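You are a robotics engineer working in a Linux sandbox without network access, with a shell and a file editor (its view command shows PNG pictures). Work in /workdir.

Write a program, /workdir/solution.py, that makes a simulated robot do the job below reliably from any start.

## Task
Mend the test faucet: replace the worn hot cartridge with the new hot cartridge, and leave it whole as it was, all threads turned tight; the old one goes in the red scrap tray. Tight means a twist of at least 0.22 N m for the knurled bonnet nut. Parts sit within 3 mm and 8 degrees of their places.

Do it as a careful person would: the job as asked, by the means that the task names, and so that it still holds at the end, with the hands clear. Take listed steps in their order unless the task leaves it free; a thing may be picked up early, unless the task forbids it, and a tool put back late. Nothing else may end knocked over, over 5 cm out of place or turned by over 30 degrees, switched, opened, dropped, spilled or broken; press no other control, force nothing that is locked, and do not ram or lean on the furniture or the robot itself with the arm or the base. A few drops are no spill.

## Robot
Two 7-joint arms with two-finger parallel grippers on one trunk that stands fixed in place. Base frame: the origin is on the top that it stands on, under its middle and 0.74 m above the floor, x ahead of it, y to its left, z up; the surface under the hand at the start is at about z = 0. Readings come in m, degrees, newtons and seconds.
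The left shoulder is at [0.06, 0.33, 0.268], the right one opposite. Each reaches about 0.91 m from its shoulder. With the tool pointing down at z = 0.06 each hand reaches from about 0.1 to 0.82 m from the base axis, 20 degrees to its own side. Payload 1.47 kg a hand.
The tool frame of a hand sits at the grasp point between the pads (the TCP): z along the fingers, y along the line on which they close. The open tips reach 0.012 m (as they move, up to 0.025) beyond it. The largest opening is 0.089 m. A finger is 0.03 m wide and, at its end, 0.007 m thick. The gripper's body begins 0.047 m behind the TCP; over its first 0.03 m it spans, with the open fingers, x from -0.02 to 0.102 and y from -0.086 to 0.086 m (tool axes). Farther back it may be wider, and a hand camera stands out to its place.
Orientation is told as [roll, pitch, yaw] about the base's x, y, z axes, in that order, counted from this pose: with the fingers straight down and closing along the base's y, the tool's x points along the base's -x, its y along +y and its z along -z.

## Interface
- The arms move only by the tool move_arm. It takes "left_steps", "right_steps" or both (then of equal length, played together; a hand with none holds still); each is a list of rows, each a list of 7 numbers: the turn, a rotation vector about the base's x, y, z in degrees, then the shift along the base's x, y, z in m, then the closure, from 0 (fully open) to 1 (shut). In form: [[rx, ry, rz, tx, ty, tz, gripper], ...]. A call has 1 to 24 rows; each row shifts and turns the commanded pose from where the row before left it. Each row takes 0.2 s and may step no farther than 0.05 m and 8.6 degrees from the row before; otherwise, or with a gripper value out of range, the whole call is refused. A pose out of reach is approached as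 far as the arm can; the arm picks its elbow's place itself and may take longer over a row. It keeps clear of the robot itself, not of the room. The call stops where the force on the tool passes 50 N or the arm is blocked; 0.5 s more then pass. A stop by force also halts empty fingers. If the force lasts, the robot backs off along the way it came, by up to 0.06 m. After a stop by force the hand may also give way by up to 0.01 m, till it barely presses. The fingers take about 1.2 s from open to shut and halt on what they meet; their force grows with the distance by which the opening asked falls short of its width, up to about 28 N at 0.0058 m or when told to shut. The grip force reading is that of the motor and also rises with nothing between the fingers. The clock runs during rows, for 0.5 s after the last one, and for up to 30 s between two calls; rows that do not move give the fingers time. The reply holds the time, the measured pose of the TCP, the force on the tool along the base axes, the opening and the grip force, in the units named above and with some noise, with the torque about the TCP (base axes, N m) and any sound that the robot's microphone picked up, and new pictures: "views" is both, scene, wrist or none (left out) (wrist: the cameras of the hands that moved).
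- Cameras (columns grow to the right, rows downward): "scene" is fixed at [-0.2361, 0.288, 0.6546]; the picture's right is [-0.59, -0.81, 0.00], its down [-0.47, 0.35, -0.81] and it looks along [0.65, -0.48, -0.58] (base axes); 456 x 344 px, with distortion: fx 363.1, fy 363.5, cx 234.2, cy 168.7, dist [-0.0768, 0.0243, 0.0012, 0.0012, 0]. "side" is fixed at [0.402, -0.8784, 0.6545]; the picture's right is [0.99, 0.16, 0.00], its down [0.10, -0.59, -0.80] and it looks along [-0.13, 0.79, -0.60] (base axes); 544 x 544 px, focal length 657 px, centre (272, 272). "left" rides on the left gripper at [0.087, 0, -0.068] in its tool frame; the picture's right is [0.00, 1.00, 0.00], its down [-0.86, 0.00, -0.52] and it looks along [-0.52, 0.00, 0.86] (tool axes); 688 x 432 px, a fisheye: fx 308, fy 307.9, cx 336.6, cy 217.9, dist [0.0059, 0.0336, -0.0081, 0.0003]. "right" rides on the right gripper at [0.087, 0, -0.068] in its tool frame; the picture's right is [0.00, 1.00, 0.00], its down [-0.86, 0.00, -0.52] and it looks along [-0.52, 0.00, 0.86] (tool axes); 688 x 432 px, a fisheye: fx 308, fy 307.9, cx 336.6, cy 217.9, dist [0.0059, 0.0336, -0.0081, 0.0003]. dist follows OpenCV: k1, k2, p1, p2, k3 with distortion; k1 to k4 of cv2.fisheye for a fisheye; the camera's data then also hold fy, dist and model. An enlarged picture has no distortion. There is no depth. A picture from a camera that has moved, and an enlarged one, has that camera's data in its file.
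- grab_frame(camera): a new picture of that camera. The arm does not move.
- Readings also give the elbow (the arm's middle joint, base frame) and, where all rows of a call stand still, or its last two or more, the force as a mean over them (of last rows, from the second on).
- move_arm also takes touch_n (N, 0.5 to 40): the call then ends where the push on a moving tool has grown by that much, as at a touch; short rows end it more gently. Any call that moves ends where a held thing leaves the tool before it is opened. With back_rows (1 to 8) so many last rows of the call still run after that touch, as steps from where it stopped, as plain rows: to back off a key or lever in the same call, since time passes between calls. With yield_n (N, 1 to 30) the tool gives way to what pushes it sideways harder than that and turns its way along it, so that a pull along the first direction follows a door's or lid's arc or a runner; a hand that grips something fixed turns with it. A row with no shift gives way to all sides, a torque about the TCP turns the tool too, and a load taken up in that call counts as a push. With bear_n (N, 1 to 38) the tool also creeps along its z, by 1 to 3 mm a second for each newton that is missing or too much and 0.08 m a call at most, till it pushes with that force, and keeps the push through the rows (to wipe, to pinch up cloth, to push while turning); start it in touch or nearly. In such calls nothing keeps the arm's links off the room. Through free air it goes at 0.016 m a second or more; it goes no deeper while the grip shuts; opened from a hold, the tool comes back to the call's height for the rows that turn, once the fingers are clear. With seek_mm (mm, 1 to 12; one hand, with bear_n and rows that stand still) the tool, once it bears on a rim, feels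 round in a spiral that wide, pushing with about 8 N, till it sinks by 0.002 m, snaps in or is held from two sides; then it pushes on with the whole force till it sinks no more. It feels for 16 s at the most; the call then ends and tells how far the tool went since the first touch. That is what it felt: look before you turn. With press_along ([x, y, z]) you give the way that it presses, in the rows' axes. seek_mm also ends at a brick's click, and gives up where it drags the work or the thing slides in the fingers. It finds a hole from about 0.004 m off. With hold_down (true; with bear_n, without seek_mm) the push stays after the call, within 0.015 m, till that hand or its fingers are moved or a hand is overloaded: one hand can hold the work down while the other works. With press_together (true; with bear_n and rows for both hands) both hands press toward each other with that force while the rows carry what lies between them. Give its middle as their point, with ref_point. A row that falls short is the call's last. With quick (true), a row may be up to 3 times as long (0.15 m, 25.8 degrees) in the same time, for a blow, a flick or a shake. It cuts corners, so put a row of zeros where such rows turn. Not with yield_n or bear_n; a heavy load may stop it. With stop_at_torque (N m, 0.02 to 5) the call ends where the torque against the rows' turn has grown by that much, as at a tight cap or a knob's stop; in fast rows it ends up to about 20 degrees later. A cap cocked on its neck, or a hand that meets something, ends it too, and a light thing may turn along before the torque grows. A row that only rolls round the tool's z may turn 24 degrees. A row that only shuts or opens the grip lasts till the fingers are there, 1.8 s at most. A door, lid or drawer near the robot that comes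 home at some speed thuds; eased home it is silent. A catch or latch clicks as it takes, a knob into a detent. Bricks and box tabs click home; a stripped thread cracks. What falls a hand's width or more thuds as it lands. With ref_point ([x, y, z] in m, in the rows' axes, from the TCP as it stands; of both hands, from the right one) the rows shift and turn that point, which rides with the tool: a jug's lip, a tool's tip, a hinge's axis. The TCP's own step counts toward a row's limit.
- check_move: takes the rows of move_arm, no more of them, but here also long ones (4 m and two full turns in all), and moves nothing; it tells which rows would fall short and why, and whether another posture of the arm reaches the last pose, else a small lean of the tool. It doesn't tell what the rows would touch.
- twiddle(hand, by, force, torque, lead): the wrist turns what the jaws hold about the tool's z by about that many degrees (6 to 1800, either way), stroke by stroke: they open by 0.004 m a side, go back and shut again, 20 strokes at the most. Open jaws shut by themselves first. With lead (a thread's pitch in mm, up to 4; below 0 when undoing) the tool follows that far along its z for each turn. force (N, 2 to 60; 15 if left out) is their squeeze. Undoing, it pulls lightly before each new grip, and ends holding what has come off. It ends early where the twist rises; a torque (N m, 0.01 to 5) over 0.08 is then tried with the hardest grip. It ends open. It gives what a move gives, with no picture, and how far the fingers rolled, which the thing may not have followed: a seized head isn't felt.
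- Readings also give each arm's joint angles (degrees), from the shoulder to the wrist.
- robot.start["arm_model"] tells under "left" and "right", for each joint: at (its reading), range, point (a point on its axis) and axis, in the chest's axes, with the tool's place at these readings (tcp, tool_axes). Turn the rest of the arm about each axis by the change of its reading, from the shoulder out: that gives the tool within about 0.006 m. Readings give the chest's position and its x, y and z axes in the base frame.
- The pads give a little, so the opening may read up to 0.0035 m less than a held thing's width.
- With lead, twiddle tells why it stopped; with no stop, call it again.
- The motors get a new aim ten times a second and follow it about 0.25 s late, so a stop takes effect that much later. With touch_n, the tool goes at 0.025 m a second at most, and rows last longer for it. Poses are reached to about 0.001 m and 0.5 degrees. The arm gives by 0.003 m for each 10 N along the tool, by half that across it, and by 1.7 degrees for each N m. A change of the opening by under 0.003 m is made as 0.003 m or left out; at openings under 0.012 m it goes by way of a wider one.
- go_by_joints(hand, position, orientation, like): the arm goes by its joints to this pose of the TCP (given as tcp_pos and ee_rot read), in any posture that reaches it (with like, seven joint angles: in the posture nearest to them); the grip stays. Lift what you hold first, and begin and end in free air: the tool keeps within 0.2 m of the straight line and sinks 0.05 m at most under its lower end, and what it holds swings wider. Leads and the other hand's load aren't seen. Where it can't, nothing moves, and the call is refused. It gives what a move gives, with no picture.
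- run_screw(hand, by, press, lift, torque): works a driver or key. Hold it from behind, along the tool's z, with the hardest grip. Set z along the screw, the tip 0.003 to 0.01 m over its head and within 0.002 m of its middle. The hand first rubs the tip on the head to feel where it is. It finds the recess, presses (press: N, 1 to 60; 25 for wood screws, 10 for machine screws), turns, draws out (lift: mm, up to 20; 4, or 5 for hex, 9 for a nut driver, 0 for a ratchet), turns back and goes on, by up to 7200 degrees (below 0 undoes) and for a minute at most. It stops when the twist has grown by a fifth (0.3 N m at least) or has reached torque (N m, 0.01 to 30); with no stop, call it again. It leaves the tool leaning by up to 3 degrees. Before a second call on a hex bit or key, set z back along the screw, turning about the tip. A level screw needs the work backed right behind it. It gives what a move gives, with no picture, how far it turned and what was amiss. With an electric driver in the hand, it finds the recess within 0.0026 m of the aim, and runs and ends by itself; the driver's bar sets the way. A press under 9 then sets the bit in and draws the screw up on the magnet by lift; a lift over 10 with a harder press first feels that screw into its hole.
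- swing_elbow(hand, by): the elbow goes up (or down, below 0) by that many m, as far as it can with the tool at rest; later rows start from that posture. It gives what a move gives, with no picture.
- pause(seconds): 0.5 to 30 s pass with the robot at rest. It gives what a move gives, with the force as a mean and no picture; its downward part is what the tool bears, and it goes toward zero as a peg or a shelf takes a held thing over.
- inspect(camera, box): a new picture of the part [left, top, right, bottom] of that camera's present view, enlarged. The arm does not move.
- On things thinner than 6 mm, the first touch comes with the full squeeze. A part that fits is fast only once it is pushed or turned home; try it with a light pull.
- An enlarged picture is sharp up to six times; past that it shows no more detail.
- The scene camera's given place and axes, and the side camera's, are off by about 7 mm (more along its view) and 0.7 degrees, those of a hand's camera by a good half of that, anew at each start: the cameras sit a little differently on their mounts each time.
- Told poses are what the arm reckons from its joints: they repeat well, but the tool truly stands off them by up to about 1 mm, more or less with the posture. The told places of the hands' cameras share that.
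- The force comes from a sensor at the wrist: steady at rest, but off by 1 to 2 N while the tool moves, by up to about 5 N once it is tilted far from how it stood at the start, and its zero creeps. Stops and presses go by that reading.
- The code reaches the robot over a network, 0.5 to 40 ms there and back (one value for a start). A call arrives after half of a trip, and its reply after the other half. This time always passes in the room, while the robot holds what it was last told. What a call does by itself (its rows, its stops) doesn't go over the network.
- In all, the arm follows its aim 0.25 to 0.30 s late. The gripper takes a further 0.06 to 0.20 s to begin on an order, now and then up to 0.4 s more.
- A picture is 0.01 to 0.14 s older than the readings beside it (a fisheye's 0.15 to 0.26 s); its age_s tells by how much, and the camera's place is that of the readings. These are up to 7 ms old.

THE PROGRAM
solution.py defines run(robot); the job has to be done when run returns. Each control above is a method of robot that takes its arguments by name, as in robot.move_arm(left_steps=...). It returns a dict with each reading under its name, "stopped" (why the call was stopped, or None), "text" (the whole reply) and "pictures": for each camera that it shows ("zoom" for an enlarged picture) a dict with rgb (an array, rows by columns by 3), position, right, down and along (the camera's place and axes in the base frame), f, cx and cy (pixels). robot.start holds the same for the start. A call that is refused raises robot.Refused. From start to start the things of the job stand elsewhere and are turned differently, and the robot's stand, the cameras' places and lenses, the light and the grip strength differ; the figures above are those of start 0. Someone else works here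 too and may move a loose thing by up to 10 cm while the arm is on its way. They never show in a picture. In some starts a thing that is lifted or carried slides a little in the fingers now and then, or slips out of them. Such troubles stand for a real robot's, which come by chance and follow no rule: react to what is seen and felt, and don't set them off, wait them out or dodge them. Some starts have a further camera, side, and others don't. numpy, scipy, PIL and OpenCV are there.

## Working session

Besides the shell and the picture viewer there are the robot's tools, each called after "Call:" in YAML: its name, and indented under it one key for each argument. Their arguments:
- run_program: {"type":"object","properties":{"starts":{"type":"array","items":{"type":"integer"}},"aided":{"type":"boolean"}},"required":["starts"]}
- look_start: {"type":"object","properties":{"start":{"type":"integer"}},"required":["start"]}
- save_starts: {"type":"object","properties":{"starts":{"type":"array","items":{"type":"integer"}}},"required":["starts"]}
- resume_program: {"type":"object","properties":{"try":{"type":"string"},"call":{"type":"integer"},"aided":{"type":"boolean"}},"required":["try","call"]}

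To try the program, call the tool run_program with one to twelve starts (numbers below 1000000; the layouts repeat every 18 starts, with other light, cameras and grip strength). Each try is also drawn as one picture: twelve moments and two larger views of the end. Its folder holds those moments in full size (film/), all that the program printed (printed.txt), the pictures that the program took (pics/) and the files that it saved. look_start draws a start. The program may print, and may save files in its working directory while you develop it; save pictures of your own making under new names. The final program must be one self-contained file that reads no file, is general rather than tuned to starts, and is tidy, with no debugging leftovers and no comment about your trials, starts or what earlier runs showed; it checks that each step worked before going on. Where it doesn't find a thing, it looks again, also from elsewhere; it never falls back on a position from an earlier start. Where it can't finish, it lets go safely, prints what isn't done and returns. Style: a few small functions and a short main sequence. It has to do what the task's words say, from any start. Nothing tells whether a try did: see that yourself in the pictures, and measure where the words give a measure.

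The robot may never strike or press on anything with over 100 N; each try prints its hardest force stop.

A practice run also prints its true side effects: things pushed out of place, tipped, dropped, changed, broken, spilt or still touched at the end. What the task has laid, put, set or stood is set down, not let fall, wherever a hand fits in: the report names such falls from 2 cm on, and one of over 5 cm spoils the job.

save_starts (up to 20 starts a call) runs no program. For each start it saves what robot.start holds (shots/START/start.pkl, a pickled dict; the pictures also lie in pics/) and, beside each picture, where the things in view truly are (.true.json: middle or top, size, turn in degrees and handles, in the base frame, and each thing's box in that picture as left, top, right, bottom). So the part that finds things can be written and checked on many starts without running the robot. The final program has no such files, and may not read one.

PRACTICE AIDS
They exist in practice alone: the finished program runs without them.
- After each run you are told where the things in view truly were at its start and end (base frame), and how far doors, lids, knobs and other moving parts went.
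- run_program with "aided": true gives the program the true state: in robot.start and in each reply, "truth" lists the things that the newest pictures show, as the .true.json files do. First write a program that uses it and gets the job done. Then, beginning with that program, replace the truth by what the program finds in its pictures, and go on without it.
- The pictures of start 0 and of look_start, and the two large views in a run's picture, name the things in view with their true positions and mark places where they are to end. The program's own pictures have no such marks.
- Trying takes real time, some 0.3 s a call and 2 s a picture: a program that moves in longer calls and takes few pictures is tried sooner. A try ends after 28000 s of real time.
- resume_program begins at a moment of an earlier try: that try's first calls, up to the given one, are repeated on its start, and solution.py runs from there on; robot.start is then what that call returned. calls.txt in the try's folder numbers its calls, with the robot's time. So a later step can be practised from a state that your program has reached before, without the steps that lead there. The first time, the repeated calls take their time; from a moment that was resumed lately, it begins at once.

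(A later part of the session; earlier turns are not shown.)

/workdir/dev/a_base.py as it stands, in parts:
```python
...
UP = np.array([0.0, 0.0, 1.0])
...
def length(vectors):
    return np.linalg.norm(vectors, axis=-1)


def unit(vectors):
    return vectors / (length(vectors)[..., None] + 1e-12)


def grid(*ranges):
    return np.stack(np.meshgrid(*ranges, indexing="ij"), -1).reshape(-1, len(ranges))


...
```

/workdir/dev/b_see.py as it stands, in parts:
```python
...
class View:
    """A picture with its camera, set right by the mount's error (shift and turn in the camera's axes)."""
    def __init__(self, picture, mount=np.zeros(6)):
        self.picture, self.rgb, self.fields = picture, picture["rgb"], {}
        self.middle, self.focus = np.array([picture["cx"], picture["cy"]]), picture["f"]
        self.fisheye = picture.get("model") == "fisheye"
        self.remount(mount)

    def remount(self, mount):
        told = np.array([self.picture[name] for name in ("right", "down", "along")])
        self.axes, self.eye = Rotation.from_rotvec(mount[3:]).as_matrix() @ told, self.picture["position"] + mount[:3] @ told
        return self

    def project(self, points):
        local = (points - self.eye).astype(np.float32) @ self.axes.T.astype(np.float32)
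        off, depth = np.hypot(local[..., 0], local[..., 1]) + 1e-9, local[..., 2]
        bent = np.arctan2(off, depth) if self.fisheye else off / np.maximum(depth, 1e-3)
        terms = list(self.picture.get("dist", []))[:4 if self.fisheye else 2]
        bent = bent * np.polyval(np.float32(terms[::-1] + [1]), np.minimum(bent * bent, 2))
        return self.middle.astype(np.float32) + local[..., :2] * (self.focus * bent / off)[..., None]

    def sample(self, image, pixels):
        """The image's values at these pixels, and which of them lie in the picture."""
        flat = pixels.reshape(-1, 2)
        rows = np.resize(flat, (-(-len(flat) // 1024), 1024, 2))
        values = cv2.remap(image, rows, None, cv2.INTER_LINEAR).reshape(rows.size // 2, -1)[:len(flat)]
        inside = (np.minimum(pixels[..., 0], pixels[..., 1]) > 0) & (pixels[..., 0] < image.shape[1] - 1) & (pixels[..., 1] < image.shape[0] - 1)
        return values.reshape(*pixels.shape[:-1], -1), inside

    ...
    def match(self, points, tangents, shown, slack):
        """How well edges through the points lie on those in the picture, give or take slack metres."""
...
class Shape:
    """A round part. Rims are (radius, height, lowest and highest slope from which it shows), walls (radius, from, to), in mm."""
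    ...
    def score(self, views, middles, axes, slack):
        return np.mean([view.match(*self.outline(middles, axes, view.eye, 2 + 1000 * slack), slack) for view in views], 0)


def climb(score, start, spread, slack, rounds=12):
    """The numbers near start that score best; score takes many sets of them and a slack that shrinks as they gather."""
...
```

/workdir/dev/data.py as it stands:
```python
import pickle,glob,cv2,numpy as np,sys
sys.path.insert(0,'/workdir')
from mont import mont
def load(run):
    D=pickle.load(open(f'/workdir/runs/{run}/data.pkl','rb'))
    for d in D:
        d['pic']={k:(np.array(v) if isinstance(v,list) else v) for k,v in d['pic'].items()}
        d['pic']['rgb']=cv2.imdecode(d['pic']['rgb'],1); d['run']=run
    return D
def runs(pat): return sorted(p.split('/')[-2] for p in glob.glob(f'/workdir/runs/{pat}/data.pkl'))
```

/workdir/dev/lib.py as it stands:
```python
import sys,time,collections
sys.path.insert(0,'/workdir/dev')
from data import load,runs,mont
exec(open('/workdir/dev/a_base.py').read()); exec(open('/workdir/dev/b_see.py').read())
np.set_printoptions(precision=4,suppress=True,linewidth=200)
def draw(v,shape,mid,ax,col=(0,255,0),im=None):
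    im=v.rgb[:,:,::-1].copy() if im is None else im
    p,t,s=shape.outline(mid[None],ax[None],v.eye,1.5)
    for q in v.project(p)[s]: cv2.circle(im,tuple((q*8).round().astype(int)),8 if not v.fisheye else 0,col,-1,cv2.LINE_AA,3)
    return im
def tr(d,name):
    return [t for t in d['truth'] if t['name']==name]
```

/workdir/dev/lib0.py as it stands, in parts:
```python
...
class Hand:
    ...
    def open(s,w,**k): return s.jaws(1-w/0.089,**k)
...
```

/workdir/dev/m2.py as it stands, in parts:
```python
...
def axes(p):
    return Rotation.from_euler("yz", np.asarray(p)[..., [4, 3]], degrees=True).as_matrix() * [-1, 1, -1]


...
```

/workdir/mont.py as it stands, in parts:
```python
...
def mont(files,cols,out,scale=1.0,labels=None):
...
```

View /workdir/view/a.png

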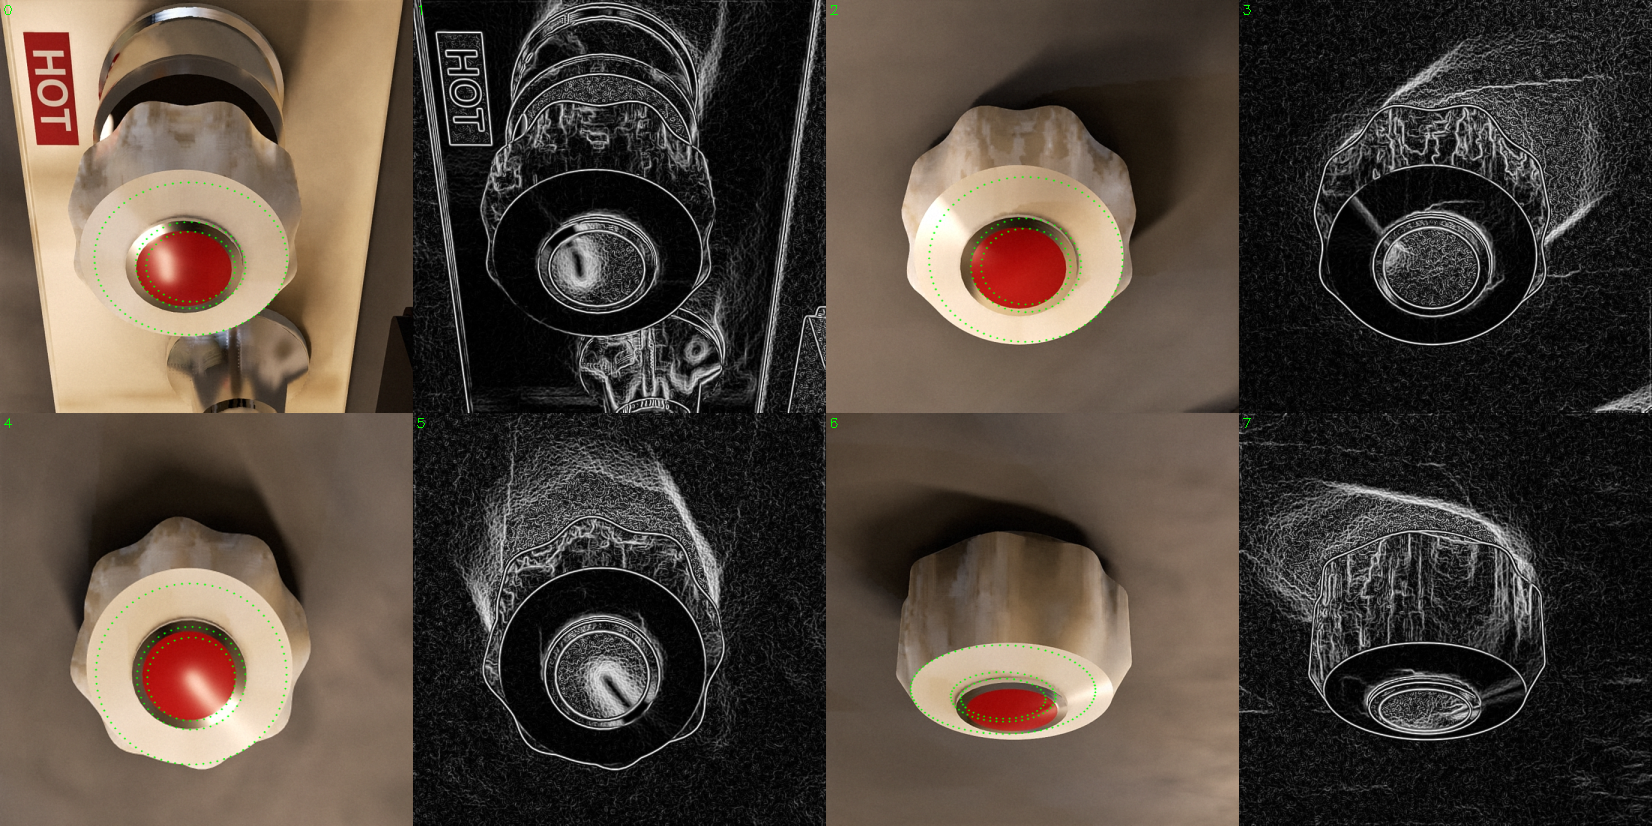

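```bash
cd /workdir/dev && cat >> lib.py <<'EOF'
def dot(v,p,col):
    "centroid of the coloured dot near world point p, on plane z=p[2]"
    g=grid(np.arange(-0.02,0.02,0.0004),np.arange(-0.02,0.02,0.0004),[0])+p
    px=v.project(g); c,ins=v.sample(v.rgb.astype(np.float32),px)
    if not ins.all(): return None
    s=(c[:,0]-c[:,1])/(c.sum(1)+30) if col=='r' else (c[:,2]-c[:,0])/(c.sum(1)+30)
    m=(s>0.4*s.max())&(s>0.05)
    n,l,st,ce=cv2.connectedComponentsWithStats(m.reshape(100,100).astype(np.uint8))
    if n<2: return None
    k=1+np.argmax(st[1:,4]); pts=np.argwhere(l==k)[:,::-1].astype(np.float32)
    h=cv2.convexHull(pts); M=cv2.moments(h)
    if not 0.75<M['m00']*0.16/(np.pi*9.3**2)<1.25: return None
    return v.project(p+[M['m01']/M['m00']*0.0004-0.02,M['m10']/M['m00']*0.0004-0.02,0])
def rough_cal(D):
    T={t['name']:np.array(t['centre']) for d in D[:7] for t in d['truth'] if 'centre' in t}
    obs=[]
    for d in D[:9]:
        if d['tag'] not in('survey','seated'): continue
        v=View(d['pic'])
        for j,(n,c) in enumerate((('hot knob','r'),('cold knob','b'))):
            q=dot(v,T[n]*[1,1,0]+UP*0.1072,c)
            if q is not None: obs.append((v,j,q))
    def res(x):
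        P=np.array([[*x[6:8],0.1072],[*x[8:10],0.1072]])
        r=[(v.remount(x[:6]).project(P[j]).astype(float)-q)/v.focus*length(P[j]-v.eye)/0.0003 for v,j,q in obs]
        return np.r_[np.ravel(r),x[:3]/0.004,x[3:6]/0.007,(length(P[0]-P[1])-0.2)/0.0003]
    x0=np.r_[np.zeros(6),T['hot knob'][:2],T['cold knob'][:2]]
    from scipy.optimize import approx_fprime
    r=least_squares(res,x0,jac=lambda x:approx_fprime(x,res,1e-4),loss='soft_l1')
    return r.x[:6],r.x[6:]-x0[6:],np.sqrt(np.mean(r.fun[:-7]**2))*0.3,len(obs)
EOF
cat > t2.py <<'EOF'
from lib import *
import pickle
C={}
for r in runs('014*')+runs('016*'):
    D=load(r); m,e,rms,n=rough_cal(D); C[r]=m
    print(r,(m[:3]*1000).round(1),np.degrees(m[3:]).round(2),(e*1000).round(1),'rms %.2f'%rms,n)
pickle.dump(C,open('cal.pkl','wb'))
EOF
python t2.py
```

```text
014_start18 [-0.9 -2.8  8.4] [-0.06  0.11  0.06] [-1.7  0.5 -0.7  1.7] rms 0.38 10
014_start19 [3.  0.5 4.6] [ 0.04 -0.08 -0.  ] [-0.4  0.1 -2.1 -0.5] rms 0.35 11
014_start20 [-1.1  2.2 10.1] [0.21 0.2  0.11] [ 1.  -0.2  1.4 -0.7] rms 0.32 11
014_start21 [ 0.7 -2.8  3.8] [ 0.07 -0.32 -0.14] [ 0.1 -0.1  0.1  0.1] rms 0.32 11
014_start22 [-2.   0.3  5.2] [ 0.07 -0.05 -0.05] [ 0.7  1.5 -0.9  0. ] rms 0.50 9
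014_start23 [-1.2  4.9  1.9] [-0.47 -0.14 -0.12] [-0.4  1.  -2.5  1. ] rms 0.39 10
014_start24 [ 4.   0.6 10.5] [-0.39 -0.03  0.04] [ 0.6 -0.4 -1.  -2. ] rms 0.33 12
014_start25 [-1.1  0.8  8.1] [ 0.23 -0.17 -0.12] [ 0.3  0.9 18.3  1.7] rms 0.47 9
014_start26 [ 3.6 -1.   4.5] [ 0.4  -0.1  -0.02] [-0.  -0.4  0.1 -1. ] rms 0.41 11
014_start27 [-0.6  4.7 13.3] [0.05 0.07 0.04] [-1.   0.9 -1.   0.8] rms 0.37 13
014_start30 [-1.8  2.3 -0.2] [-0.05  0.14  0.05] [ 1.1 -0.5  0.1 -0.4] rms 0.37 11
014_start31 [1.  0.3 1.3] [-0.02 -0.37 -0.15] [-0.1 -0.4 -5.3 -5.2] rms 0.36 9
016_start36 [ 3.2 -4.7  0.4] [0.12 0.02 0.06] [-1.4 -0.  -2.1 -0.5] rms 0.24 11
016_start38 [ 1.   0.8 -7.3] [-0.72 -0.22 -0.11] [-1.6  0.9 -0.3 -0.2] rms 0.61 5
016_start41 [-4.2 -2.   0. ] [-0.06  0.09  0.02] [-0.1 -0.3 -0.5 -0.3] rms 0.42 9
016_start47 [-2.7 -2.1 -0.2] [-0.01  0.26  0.09] [-1.3  1.3  2.2 -1.9] rms 0.60 9
```

```bash
cd /workdir/dev && cat >> lib.py <<'EOF'
TN={'knob':'hot knob','sleeve':'trim sleeve','nut':'knurled bonnet nut','old':'worn hot cartridge','new':'hot cartridge'}
def true_of(d):
    ts=tr(d,TN[d['name']])
    if not ts: return None
    return min(ts,key=lambda t:length((np.array(t['centre'])-d['pose'][:3])[:2]))
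def hough(items,h,rmax=27,zmax=60,step=0.1,half=False):
    "items: (view, mid, axis)"
    R=np.arange(2,rmax,step); Z=np.arange(-2,zmax,step); acc=np.zeros((len(Z),len(R)))
    ph=np.linspace(0,2*np.pi,48,endpoint=False)
    for v,m,a in items:
        x=unit((v.eye-m)-((v.eye-m)@a)*a); y=np.cross(a,x)
        rad=np.cos(ph)[:,None]*x+np.sin(ph)[:,None]*y; tan=-np.sin(ph)[:,None]*x+np.cos(ph)[:,None]*y
        for i,z in enumerate(Z):
            P=m+a*(z/1000-h/2)+R[:,None,None]/1000*rad
            acc[i]+=v.match(P,np.broadcast_to(tan,P.shape),np.ones(P.shape[:2]),0.00001)
    return R,Z,acc/len(items)
def show_hough(R,Z,acc,n=16):
    from scipy.ndimage import maximum_filter
    pk=np.argwhere((acc==maximum_filter(acc,7))); pk=sorted(pk,key=lambda p:-acc[tuple(p)])[:n]
    print('  '.join('(%.1f,%.1f):%.2f'%(R[j],Z[i],acc[i,j]) for i,j in pk))
    im=cv2.applyColorMap((acc[::-1].clip(0,None)/acc.max()*255).astype(np.uint8),cv2.COLORMAP_INFERNO)
    return cv2.resize(im,None,fx=1.5,fy=1.5)
EOF
cat > t3.py <<'EOF'
from lib import *
import pickle
C=pickle.load(open('cal.pkl','rb'))
K=Shape(0.031,[(20.3,28,90,90),(9.3,30.3,90,90)],[])
items=[];ims=[]
for r in runs('016*'):
  for d in load(r):
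    if d['name']=='knob' and d['kind']=='zoom' and d['tag'] in('seated','look','above') and true_of(d)['tilt']<3:
        v=View(d['pic'],C[r]); c=np.array(true_of(d)['centre'])
        x,s=climb(lambda p,sl:K.score([v],p,np.tile(UP,(len(p),1)),sl),c,np.array([0.002,0.002,0.002]),(0.001,0.0001),16)
        print(r,d['tag'],(x-c)*1000,s); items.append((v,x,UP)); ims.append(draw(v,K,x,UP))
mont(ims[:8],4,'/workdir/view/a.png',0.55)
cv2.imwrite('/workdir/view/b.png',show_hough(*hough(items,0.031,zmax=34)))
EOF
python t3.py
```

```text
016_start36 seated [ 0.1425 -1.3796 -2.7745] 0.4442491915586315
016_start36 look [ 1.5599  0.5432 -3.78  ] 0.54015978278448
016_start36 look [ 0.429  -2.0991 -5.1806] 0.5898869819479295
016_start36 above [-2.6415 -2.5595 -2.5535] 0.5645389680801579
016_start38 seated [-4.6828 -2.9262 -6.3502] 0.5041980163417935
016_start38 look [-5.4926 -2.4053 -7.3892] 0.6663270357565954
016_start38 look [-3.9299  2.5841 -8.7522] 0.6597054764273173
016_start38 above [-8.5402 -2.0533 -4.2178] 0.646672374570994
016_start41 seated [-0.0233 -2.0519 -2.1319] 0.4806667790304074
016_start41 look [ 0.803  -2.3001 -2.916 ] 0.598318292566057
016_start41 look [-1.3937 -2.1866 -4.3836] 0.6402942825040733
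016_start41 above [-1.4451 -2.1598 -2.1124] 0.5730707670592796
016_start47 seated [-3.8667 -1.4827 -5.3822] 0.46359728276484186
016_start47 look [-4.4614 -1.4817 -6.612 ] 0.6287436397815983
016_start47 look [-4.2705  2.2997 -7.3249] 0.6038444007755902
016_start47 above [-6.091  -0.9801 -4.0571] 0.6059116815025309
(9.0,31.3):0.82  (11.1,31.0):0.73  (20.3,28.0):0.72  (11.6,30.0):0.47  (10.5,29.0):0.28  (9.7,33.1):0.21  (12.2,31.9):0.19  (24.2,5.8):0.17  (12.2,33.1):0.15  (24.9,7.0):0.15  (24.3,21.7):0.14  (7.9,27.7):0.14  (24.4,21.3):0.14  (21.5,26.1):0.14  (24.6,8.5):0.14  (24.4,10.4):0.14
```

View /workdir/view/a.png

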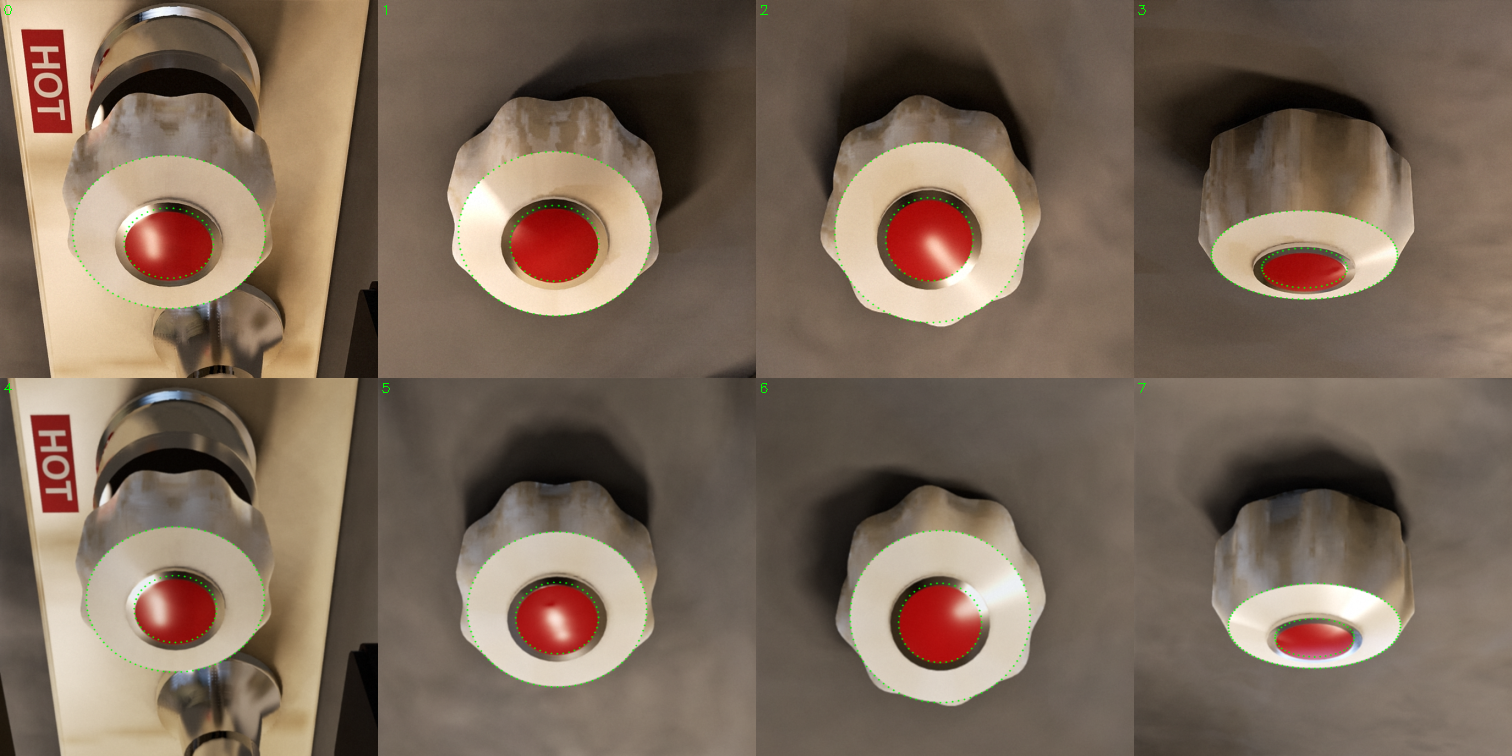

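```bash
cd /workdir/dev && cat > t4.py <<'EOF'
from lib import *
import pickle
C=pickle.load(open('cal.pkl','rb'))
S=0.985
K=Shape(0.031,[(20.3*S,28*S,90,90),(9.0*S,31.3*S,90,90),(11.1*S,31*S,90,90)],[])
OBS=[]
for r in runs('014*')+runs('016*'):
  for i,d in enumerate(load(r)):
    if d['tag']=='survey' and i<7:
        todo=[t for t in d['truth'] if t['name'] in('hot knob','cold knob')]
    elif d['name']=='knob' and d['kind']=='zoom' and d['tag'] in('seated','look','above') and true_of(d)['tilt']<3: todo=[true_of(d)]
    else: continue
    for t in todo:
        v=View(d['pic'],C[r]); c=np.array(t['centre']); c[2]=0.0925 if c[2]>0.05 else 0.0155
        along=unit(c-v.eye); B=np.array([unit(np.cross(along,UP)),np.cross(along,unit(np.cross(along,UP))),along])
        x,s=climb(lambda p,sl:K.score([v],c+p@B,np.tile(UP,(len(p),1)),sl),np.zeros(3),np.array([0.002,0.002,0.004]),(0.0015,0.0001),18)
        q=v.axes@(c+x@B+UP*0.012-v.eye)
        OBS.append(dict(run=r,i=i,tag=d['tag'],name=t['name'],c=c,q=q,s=s,fish=v.fisheye,pos=d['pic']['position'],ax=np.array([d['pic'][k] for k in('right','down','along')])))
pickle.dump(OBS,open('obs.pkl','wb'))
for o in OBS[:40]: print(o['run'],o['i'],o['tag'],o['name'],o['q'],'%.2f'%o['s'])
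EOF
python t4.py
```

```text
014_start18 0 survey hot knob [ 0.0011 -0.0743  0.284 ] 0.51
014_start18 0 survey cold knob [-0.1519  0.0294  0.3459] 0.58
014_start18 1 survey hot knob [ 0.0012 -0.0747  0.289 ] 0.44
014_start18 1 survey cold knob [0.1198 0.0587 0.3571] 0.56
014_start18 2 survey hot knob [ 0.0012 -0.075   0.2891] 0.43
014_start18 2 survey cold knob [ 0.1572 -0.1787  0.2235] 0.48
014_start18 3 survey hot knob [ 0.0025 -0.0761  0.2903] 0.50
014_start18 3 survey cold knob [-0.1321 -0.2297  0.2303] 0.07
014_start18 4 survey hot knob [ 0.0015 -0.0185  0.195 ] 0.52
014_start18 4 survey cold knob [-0.0427 -0.1853  0.0914] 0.00
014_start18 5 survey hot knob [0.0008 0.0016 0.1609] 0.60
014_start18 5 survey cold knob [0.195  0.0223 0.1698] 0.56
014_start18 6 survey hot knob [0.0008 0.0216 0.1263] 0.62
014_start18 6 survey cold knob [-0.1006  0.186   0.2291] 0.34
014_start18 8 seated hot knob [0.001  0.0143 0.1392] 0.71
014_start18 21 above hot knob [0.0017 0.0051 0.1543] 0.83
014_start19 0 survey hot knob [-0.0029 -0.0776  0.2936] 0.47
014_start19 0 survey cold knob [-0.1768  0.0014  0.3353] 0.56
014_start19 1 survey hot knob [-0.0019 -0.079   0.2941] 0.43
014_start19 1 survey cold knob [0.0867 0.0712 0.3713] 0.48
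014_start19 2 survey hot knob [-0.003  -0.0795  0.2919] 0.43
014_start19 2 survey cold knob [ 0.1732 -0.1561  0.242 ] 0.51
014_start19 3 survey hot knob [-0.004  -0.0787  0.2921] 0.47
014_start19 3 survey cold knob [-0.097  -0.2307  0.1979] 0.00
014_start19 4 survey hot knob [-0.0045 -0.0223  0.1987] 0.54
014_start19 4 survey cold knob [-0.0144 -0.1933  0.0926] 0.00
014_start19 5 survey hot knob [-0.0029 -0.0019  0.1637] 0.63
014_start19 5 survey cold knob [0.1855 0.0497 0.1937] 0.49
014_start19 6 survey hot knob [-0.0029  0.0196  0.1299] 0.51
014_start19 6 survey cold knob [-0.1232  0.1598  0.2121] 0.23
014_start19 8 seated hot knob [-0.002   0.0118  0.1429] 0.66
014_start19 21 above hot knob [-0.0019  0.0026  0.1581] 0.73
014_start20 0 survey hot knob [ 0.0031 -0.0792  0.2847] 0.51
014_start20 0 survey cold knob [-0.0535 -0.2438  0.1846] 0.00
014_start20 1 survey hot knob [ 0.0003 -0.0791  0.2845] 0.44
014_start20 1 survey cold knob [ 0.1894 -0.1271  0.2535] 0.54
014_start20 2 survey hot knob [-0.0001 -0.0818  0.2841] 0.41
014_start20 2 survey cold knob [0.0558 0.0781 0.372 ] 0.52
014_start20 3 survey hot knob [ 0.0037 -0.0823  0.2858] 0.48
014_start20 3 survey cold knob [-0.1857 -0.033   0.3132] 0.60
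```

```bash
cd /workdir/dev && cat > t5.py <<'EOF'
from lib import *
import pickle
O=[o for o in pickle.load(open('obs.pkl','rb')) if o['s']>0.38]
R=sorted({o['run'] for o in O})
for o in O: o['key']=(o['run'],o['name'],tuple((o['c'][:2]*200).round()) if o['c'][2]<0.05 else 0)
keys=sorted({o['key'] for o in O},key=str)
x0=np.r_[1,0,0,0,np.zeros(6*len(R)),np.ravel([[o['c'][:2] for o in O if o['key']==k][0] for k in keys])]
ri=np.array([R.index(o['run']) for o in O]); ki=np.array([keys.index(o['key']) for o in O])
pos=np.array([o['pos'] for o in O]); ax=np.array([o['ax'] for o in O]); q=np.array([o['q'] for o in O]); cz=np.array([o['c'][2] for o in O]); fish=np.array([o['fish'] for o in O])
d=unit(q); e1=unit(np.cross([0,1,0],d)); e2=np.cross(d,e1)
def parts(x):
    M=x[4:4+6*len(R)].reshape(-1,6); P=x[4+6*len(R):].reshape(-1,2)
    p=np.c_[P[ki],cz+0.012+x[1]]
    loc=np.einsum('nij,nj->ni',ax,p-pos)-M[ri,:3]
    loc=Rotation.from_rotvec(M[ri,3:]).apply(loc)
    e=loc-q*x[0]
    return M,P,np.c_[(e*e1).sum(1)+fish*x[2]*length(q)/308,(e*e2).sum(1)+fish*x[3]*length(q)/308,(e*d).sum(1)]
def res(x):
    M,P,e=parts(x)
    return np.r_[(e/np.c_[0.0004+0*cz,0.0004+0*cz,np.where(fish,0.01,0.0005)]).ravel(),(M/[0.004,0.004,0.004,0.005,0.005,0.005]).ravel(),(P.ravel()-x0[4+6*len(R):])/0.001]
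r=least_squares(res,x0,loss='soft_l1',x_scale='jac',max_nfev=30)
M,P,e=parts(r.x); print('scale',r.x[0],'dz',r.x[1],'fish px',r.x[2:4])
for k,m in zip(R,M): print(k,(m[:3]*1000).round(1),np.degrees(m[3:]).round(2),[((P[i]-x0[4+6*len(R):].reshape(-1,2)[i])*1000).round(1).tolist() for i,kk in enumerate(keys) if kk[0]==k])
print('fish',e[fish].mean(0)*1000,e[fish].std(0)*1000,'zoom',e[~fish].mean(0)*1000,e[~fish].std(0)*1000)
for o,ee in list(zip(O,e))[-45:]: print(o['run'],o['i'],o['tag'],o['name'],(ee*1000).round(2))
pickle.dump(dict(zip(R,M)),open('cal.pkl','wb'))
EOF
python t5.py
```

```text
scale 1.0057231762246306 dz 2.1400612504985772e-05 fish px [-0.5633 -0.6806]
014_start18 [-0.3 -2.   6.1] [-0.22  0.34  0.04] [[-0.3, 1.0], [-1.2, 0.8], [-1.4, 0.1]]
014_start19 [3.  1.2 2.8] [-0.17 -0.03  0.24] [[-0.8, -0.1], [-0.8, 0.6], [-0.2, -0.1]]
014_start20 [-1.3  2.5  8.8] [ 0.09  0.29 -0.08] [[0.6, -0.3], [1.7, -0.9], [0.8, -0.4]]
014_start21 [ 1.  -2.   2.3] [-0.14 -0.14 -0.12] [[0.5, -0.3], [0.7, 0.1], [0.5, -0.5]]
014_start22 [-1.9 -0.2  0.1] [0.28 0.05 0.07] [[-0.1, -0.1], [0.9, 1.4]]
014_start23 [-1.6  4.7 -1.1] [-0.45 -0.18  0.17] [[-1.0, 0.5], [0.0, 1.2], [-0.4, 0.7]]
014_start24 [4.  0.6 7.1] [-0.34  0.02  0.24] [[0.3, -2.4], [0.7, 0.3], [0.9, -0.6]]
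014_start25 [-1.2  0.4  3.5] [ 0.39 -0.07 -0.21] [[0.4, 0.4], [0.1, 0.4]]
014_start26 [ 4.1 -0.2  2.5] [0.18 0.09 0.1 ] [[0.5, -0.6], [0.4, -0.7]]
014_start27 [-1.1  5.2 12. ] [-0.06 -0.    0.25] [[-0.7, 0.3], [0.2, 0.5], [-1.1, 0.7]]
014_start30 [-1.9  2.7 -2.2] [-0.17  0.19  0.08] [[0.9, -0.8], [0.6, -1.0], [1.1, -0.8]]
014_start31 [ 1.2  1.  -0.1] [-0.23 -0.23 -0.02] [[0.9, -0.1], [0.6, -0.9], [0.1, -0.8]]
016_start36 [ 3.2 -4.4 -1.6] [-0.02  0.02  0.31] [[-0.4, -0.4], [-0.6, 0.3], [-1.1, -0.2]]
016_start38 [  1.4  -2.6 -13.8] [ 0.15 -0.05 -0.03] [[-0.1, -0.1], [-1.2, 0.2], [-1.4, 1.2]]
016_start41 [-4.4 -1.2 -1. ] [-0.35  0.13  0.29] [[-0.5, -0.9], [0.5, -1.0], [-0.2, -0.6]]
016_start47 [-2.2 -1.9 -4.7] [0.   0.5  0.07] [[-0.2, -0.6], [-1.6, 0.4], [-1.8, 1.0]]
fish [-0.0016 -0.0064  2.7043] [0.2246 0.1796 4.5649] zoom [-0.0123 -0.0017 -0.0627] [0.1949 0.1393 0.3103]
016_start36 19 above hot knob [ 0.39 -0.15 -0.12]
016_start38 0 survey hot knob [-0.39 -0.26  3.03]
016_start38 1 survey hot knob [ 0.11 -0.17  6.58]
016_start38 1 survey cold knob [ 0.05 -0.01  8.41]
016_start38 2 survey hot knob [0.07 0.36 2.28]
016_start38 2 survey cold knob [ 0.01  0.11 17.1 ]
016_start38 3 survey hot knob [0.51 0.32 4.9 ]
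016_start38 3 survey cold knob [-0.02  0.12  5.72]
016_start38 4 survey hot knob [ 0.21 -0.02 -0.05]
016_start38 5 survey hot knob [-0.31 -0.02  1.28]
016_start38 5 survey cold knob [-0.61 -0.27  6.55]
016_start38 6 survey hot knob [0.21 0.24 0.75]
016_start38 8 seated hot knob [-0.49 -0.02 -0.16]
016_start38 15 look hot knob [ 0.09 -0.29  0.02]
016_start38 17 look hot knob [ 0.27  0.   -0.35]
016_start38 19 above hot knob [-0.15 -0.09 -0.04]
016_start41 0 survey hot knob [-0.02  0.11 -4.89]
016_start41 0 survey cold knob [-0.07 -0.    3.64]
016_start41 1 survey hot knob [ 0.09 -0.29  4.58]
016_start41 1 survey cold knob [ 0.43 -0.04 19.39]
016_start41 2 survey hot knob [-0.56  0.2   3.54]
016_start41 2 survey cold knob [-0.26  0.15  9.67]
016_start41 3 survey hot knob [ 0.22 -0.31  1.78]
016_start41 4 survey hot knob [ 0.08 -0.22  0.04]
016_start41 5 survey hot knob [-0.06  0.06 -0.31]
016_start41 6 survey hot knob [-0.02  0.07 -0.67]
016_start41 8 seated hot knob [ 0.17  0.05 -0.29]
016_start41 15 look hot knob [0.04 0.02 0.3 ]
016_start41 17 look hot knob [-0.   -0.01 -0.35]
016_start41 19 above hot knob [-0.28  0.07  0.17]
016_start47 0 survey hot knob [-0.01 -0.42 -2.36]
016_start47 1 survey hot knob [-0.09 -0.15  3.94]
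016_start47 1 survey cold knob [-0.28  0.04  6.15]
016_start47 2 survey hot knob [ 0.22 -0.01  0.69]
016_start47 2 survey cold knob [ 0.25  0.02 11.29]
016_start47 3 survey hot knob [0.35 0.19 2.59]
016_start47 3 survey cold knob [-0.14  0.26  6.44]
016_start47 4 survey hot knob [ 0.03 -0.08  0.12]
016_start47 5 survey hot knob [-0.01  0.12  0.88]
016_start47 5 survey cold knob [-0.42  0.06  4.99]
016_start47 6 survey hot knob [0.08 0.09 0.61]
016_start47 8 seated hot knob [-0.18 -0.01 -0.27]
016_start47 15 look hot knob [ 0.04 -0.26 -0.41]
016_start47 17 look hot knob [-0.03 -0.19 -0.08]
016_start47 19 above hot knob [-0.01  0.2   0.56]
```

```bash
cd /workdir/dev && sed -i 's/np.array(\[picture\["cx"\], picture\["cy"\]\]), picture/np.array([picture["cx"], picture["cy"]]) - 0.5, picture/' b_see.py && cat >> lib.py <<'EOF'
import pickle
def groups(pat='016*',kind='zoom'):
    "sets of pictures of one part in one state"
    C=pickle.load(open('/workdir/dev/cal.pkl','rb')); out=[]
    for r in runs(pat):
        cur=None
        for i,d in enumerate(load(r)):
            d['i']=i
            if d['tag'] in('carried','held','survey'): cur=None
            if d['kind']==('zoom' if kind=='zoom' else d['side']) and d['tag'] in('look','above') and true_of(d):
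                t=true_of(d)
                if cur is None or cur['name']!=d['name'] or length(np.subtract(cur['t']['centre'],t['centre']))>0.0015:
                    cur=dict(run=r,name=d['name'],t=t,views=[],axis=d.get('axis') if d.get('axis') is not None else UP,idx=[]); out.append(cur)
                cur['views'].append(View(d['pic'],C[r])); cur['idx'].append(i)
    return out
def turned(axis,tilts):
    a=unit(np.cross(axis,[0.3,0.5,0.8])); return unit(axis+tilts[:,:1]*a+tilts[:,1:]*np.cross(axis,a))
EOF
cat > t6.py <<'EOF'
from lib import *
S={'knob':Shape(0.031,[(20.1,27.6,90,30),(8.9,30.9,90,90),(11,30.6,90,90),(17.5,0,-90,-90),(6,0,-90,-90)],[]),
 'sleeve':Shape(0.035,[(20.7,35,90,20),(7,35,90,90),(24.5,0,-90,0),(21,0,-90,-90)],[]),
 'nut':Shape(0.017,[(18.5,17,90,0),(6.5,17,90,90),(18.5,0,-90,0),(16.3,0,-90,-90)],[]),
 'old':Shape(0.056,[(3.5,56,90,90),(6,42,90,0),(9.5,24,90,0)],[(9.5,2,24),(6,25,42),(4,42,55)])}
S['new']=S['old']
G=groups(); ims=[]; H=[]
for name in ('knob','sleeve','nut','old'):
  sh=S[name]
  for up in (1,-1):
    items=[]
    for g in G:
        if g['name']!=name or abs(g['t']['tilt']-(0 if up>0 else 180))>3: continue
        c=np.array(g['t']['centre']); c[2]=sh.height/2; a=UP*up
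        x,s=climb(lambda p,sl:sh.score(g['views'],p,np.tile(a,(len(p),1)),sl),c,np.array([0.001,0.001,0]),(0.001,0.0003),10)
        print(name,up,g['run'],len(g['views']),(x-c)*1000,'%.2f'%s); items+=[(v,x,a) for v in g['views']]
    if items:
        ims.append(draw(items[0][0],sh,*items[0][1:]))
        H.append(show_hough(*hough(items,sh.height,zmax=sh.height*1000+3)))
mont(ims,4,'/workdir/view/a.png',0.55); mont(H,4,'/workdir/view/b.png')
EOF
time python t6.py
```

```text
knob 1 016_start36 3 [-0.4285  0.334   0.    ] 0.60
knob 1 016_start38 3 [-1.3268  0.1513  0.    ] 0.73
knob 1 016_start41 3 [ 0.4778 -1.0956  0.    ] 0.77
knob 1 016_start47 3 [-1.7161  0.3551  0.    ] 0.68
(9.0,31.0):0.61  (11.0,30.8):0.52  (20.1,27.8):0.48  (11.4,29.6):0.43  (10.2,28.5):0.30  (10.9,28.3):0.27  (11.3,32.1):0.23  (9.6,33.0):0.20  (9.8,33.8):0.18  (24.0,5.6):0.17  (24.7,7.4):0.16  (10.1,25.6):0.16  (3.2,33.9):0.16  (23.7,1.0):0.15  (23.8,21.9):0.15  (9.6,26.0):0.15
knob -1 016_start36 2 [-1.2202 -0.2217  0.    ] 0.28
knob -1 016_start38 4 [-1.0003  1.0563  0.    ] 0.27
knob -1 016_start38 2 [-0.5033  0.7183  0.    ] 0.35
knob -1 016_start41 2 [-0.0587  0.0204  0.    ] 0.30
knob -1 016_start47 4 [-1.511   2.0019  0.    ] 0.24
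(5.9,-0.3):0.28  (5.6,1.7):0.27  (6.9,-0.1):0.22  (4.6,1.1):0.21  (6.4,-1.7):0.20  (18.5,-0.4):0.15  (17.6,-0.4):0.15  (17.6,0.1):0.15  (23.5,4.9):0.15  (23.2,5.6):0.14  (17.9,-1.5):0.14  (24.9,7.8):0.13  (23.9,7.9):0.13  (23.2,7.1):0.13  (24.3,4.8):0.12  (22.4,29.4):0.12
sleeve 1 016_start36 3 [-1.0026  0.0027  0.    ] 0.50
sleeve 1 016_start38 3 [-0.7293  0.3412  0.    ] 0.48
sleeve 1 016_start41 3 [-0.9406 -1.0137  0.    ] 0.55
sleeve 1 016_start47 3 [-1.7386  0.2074  0.    ] 0.49
(7.4,35.6):0.57  (21.1,35.6):0.50  (25.0,3.3):0.27  (23.2,29.8):0.26  (23.1,5.3):0.24  (23.1,28.9):0.22  (24.9,0.3):0.20  (24.7,-0.8):0.17  (24.3,-1.7):0.16  (26.1,4.3):0.16  (25.2,-0.5):0.15  (25.4,-1.0):0.15  (25.4,2.0):0.14  (21.9,-0.1):0.14  (26.1,7.7):0.13  (21.9,4.1):0.13
sleeve -1 016_start36 2 [-0.662   0.2429  0.    ] 0.49
sleeve -1 016_start38 2 [-0.7528  0.616   0.    ] 0.54
sleeve -1 016_start41 2 [-0.2769  0.3583  0.    ] 0.54
sleeve -1 016_start47 2 [-1.2424  0.8153  0.    ] 0.48
(21.0,-0.2):0.53  (21.3,-1.3):0.50  (25.0,-1.2):0.49  (7.4,31.5):0.46  (7.1,32.7):0.44  (23.2,27.4):0.27  (24.0,23.8):0.27  (23.4,26.6):0.27  (23.0,28.2):0.27  (22.7,29.2):0.27  (23.6,25.6):0.27  (24.5,24.2):0.25  (20.5,8.9):0.25  (23.6,3.8):0.25  (19.8,-1.8):0.25  (19.2,6.1):0.24
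nut 1 016_start36 3 [-0.7194  0.0483  0.    ] 0.58
nut 1 016_start38 3 [-1.0605  0.7306  0.    ] 0.56
nut 1 016_start47 3 [-2.0325  0.6047  0.    ] 0.55
(6.7,17.4):0.62  (18.7,17.4):0.57  (6.3,15.9):0.29  (19.3,0.4):0.27  (5.4,18.2):0.23  (19.7,15.1):0.23  (20.0,2.5):0.19  (20.0,2.9):0.19  (20.2,3.9):0.17  (20.5,4.7):0.16  (20.9,6.0):0.16  (20.6,5.2):0.16  (22.1,9.2):0.16  (21.9,8.2):0.16  (21.7,7.5):0.15  (20.6,-0.9):0.15
nut -1 016_start36 2 [ 0.2301 -0.326   0.    ] 0.43
nut -1 016_start38 2 [-0.2804  0.2519  0.    ] 0.50
nut -1 016_start47 2 [-0.6055  0.8751  0.    ] 0.40
(6.7,11.9):0.50  (16.5,-0.8):0.50  (19.2,-2.0):0.48  (16.9,-2.0):0.45  (6.3,13.2):0.42  (5.9,14.2):0.39  (18.0,1.9):0.29  (17.9,2.5):0.28  (18.4,0.7):0.27  (12.5,13.8):0.25  (12.0,15.0):0.24  (11.5,16.5):0.24  (20.9,10.0):0.23  (21.3,8.3):0.23  (21.1,10.5):0.22  (19.2,17.5):0.22
old 1 016_start36 3 [-1.1807 -0.2433  0.    ] 0.49
old 1 016_start38 3 [-0.5713  1.1212  0.    ] 0.56
old 1 016_start47 3 [-1.2446 -0.051   0.    ] 0.48
(3.4,56.6):0.41  (6.0,42.0):0.32  (9.8,23.0):0.29  (9.5,9.1):0.26  (5.5,42.1):0.25  (10.1,4.7):0.25  (9.9,8.8):0.24  (9.4,8.5):0.24  (9.7,0.9):0.23  (9.6,6.9):0.22  (10.4,1.6):0.22  (9.5,0.0):0.22  (4.4,55.1):0.20  (9.9,10.6):0.20  (9.8,14.5):0.20  (9.1,-1.4):0.20
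real	0m41.235s
user	0m38.305s
sys	0m2.602s
```

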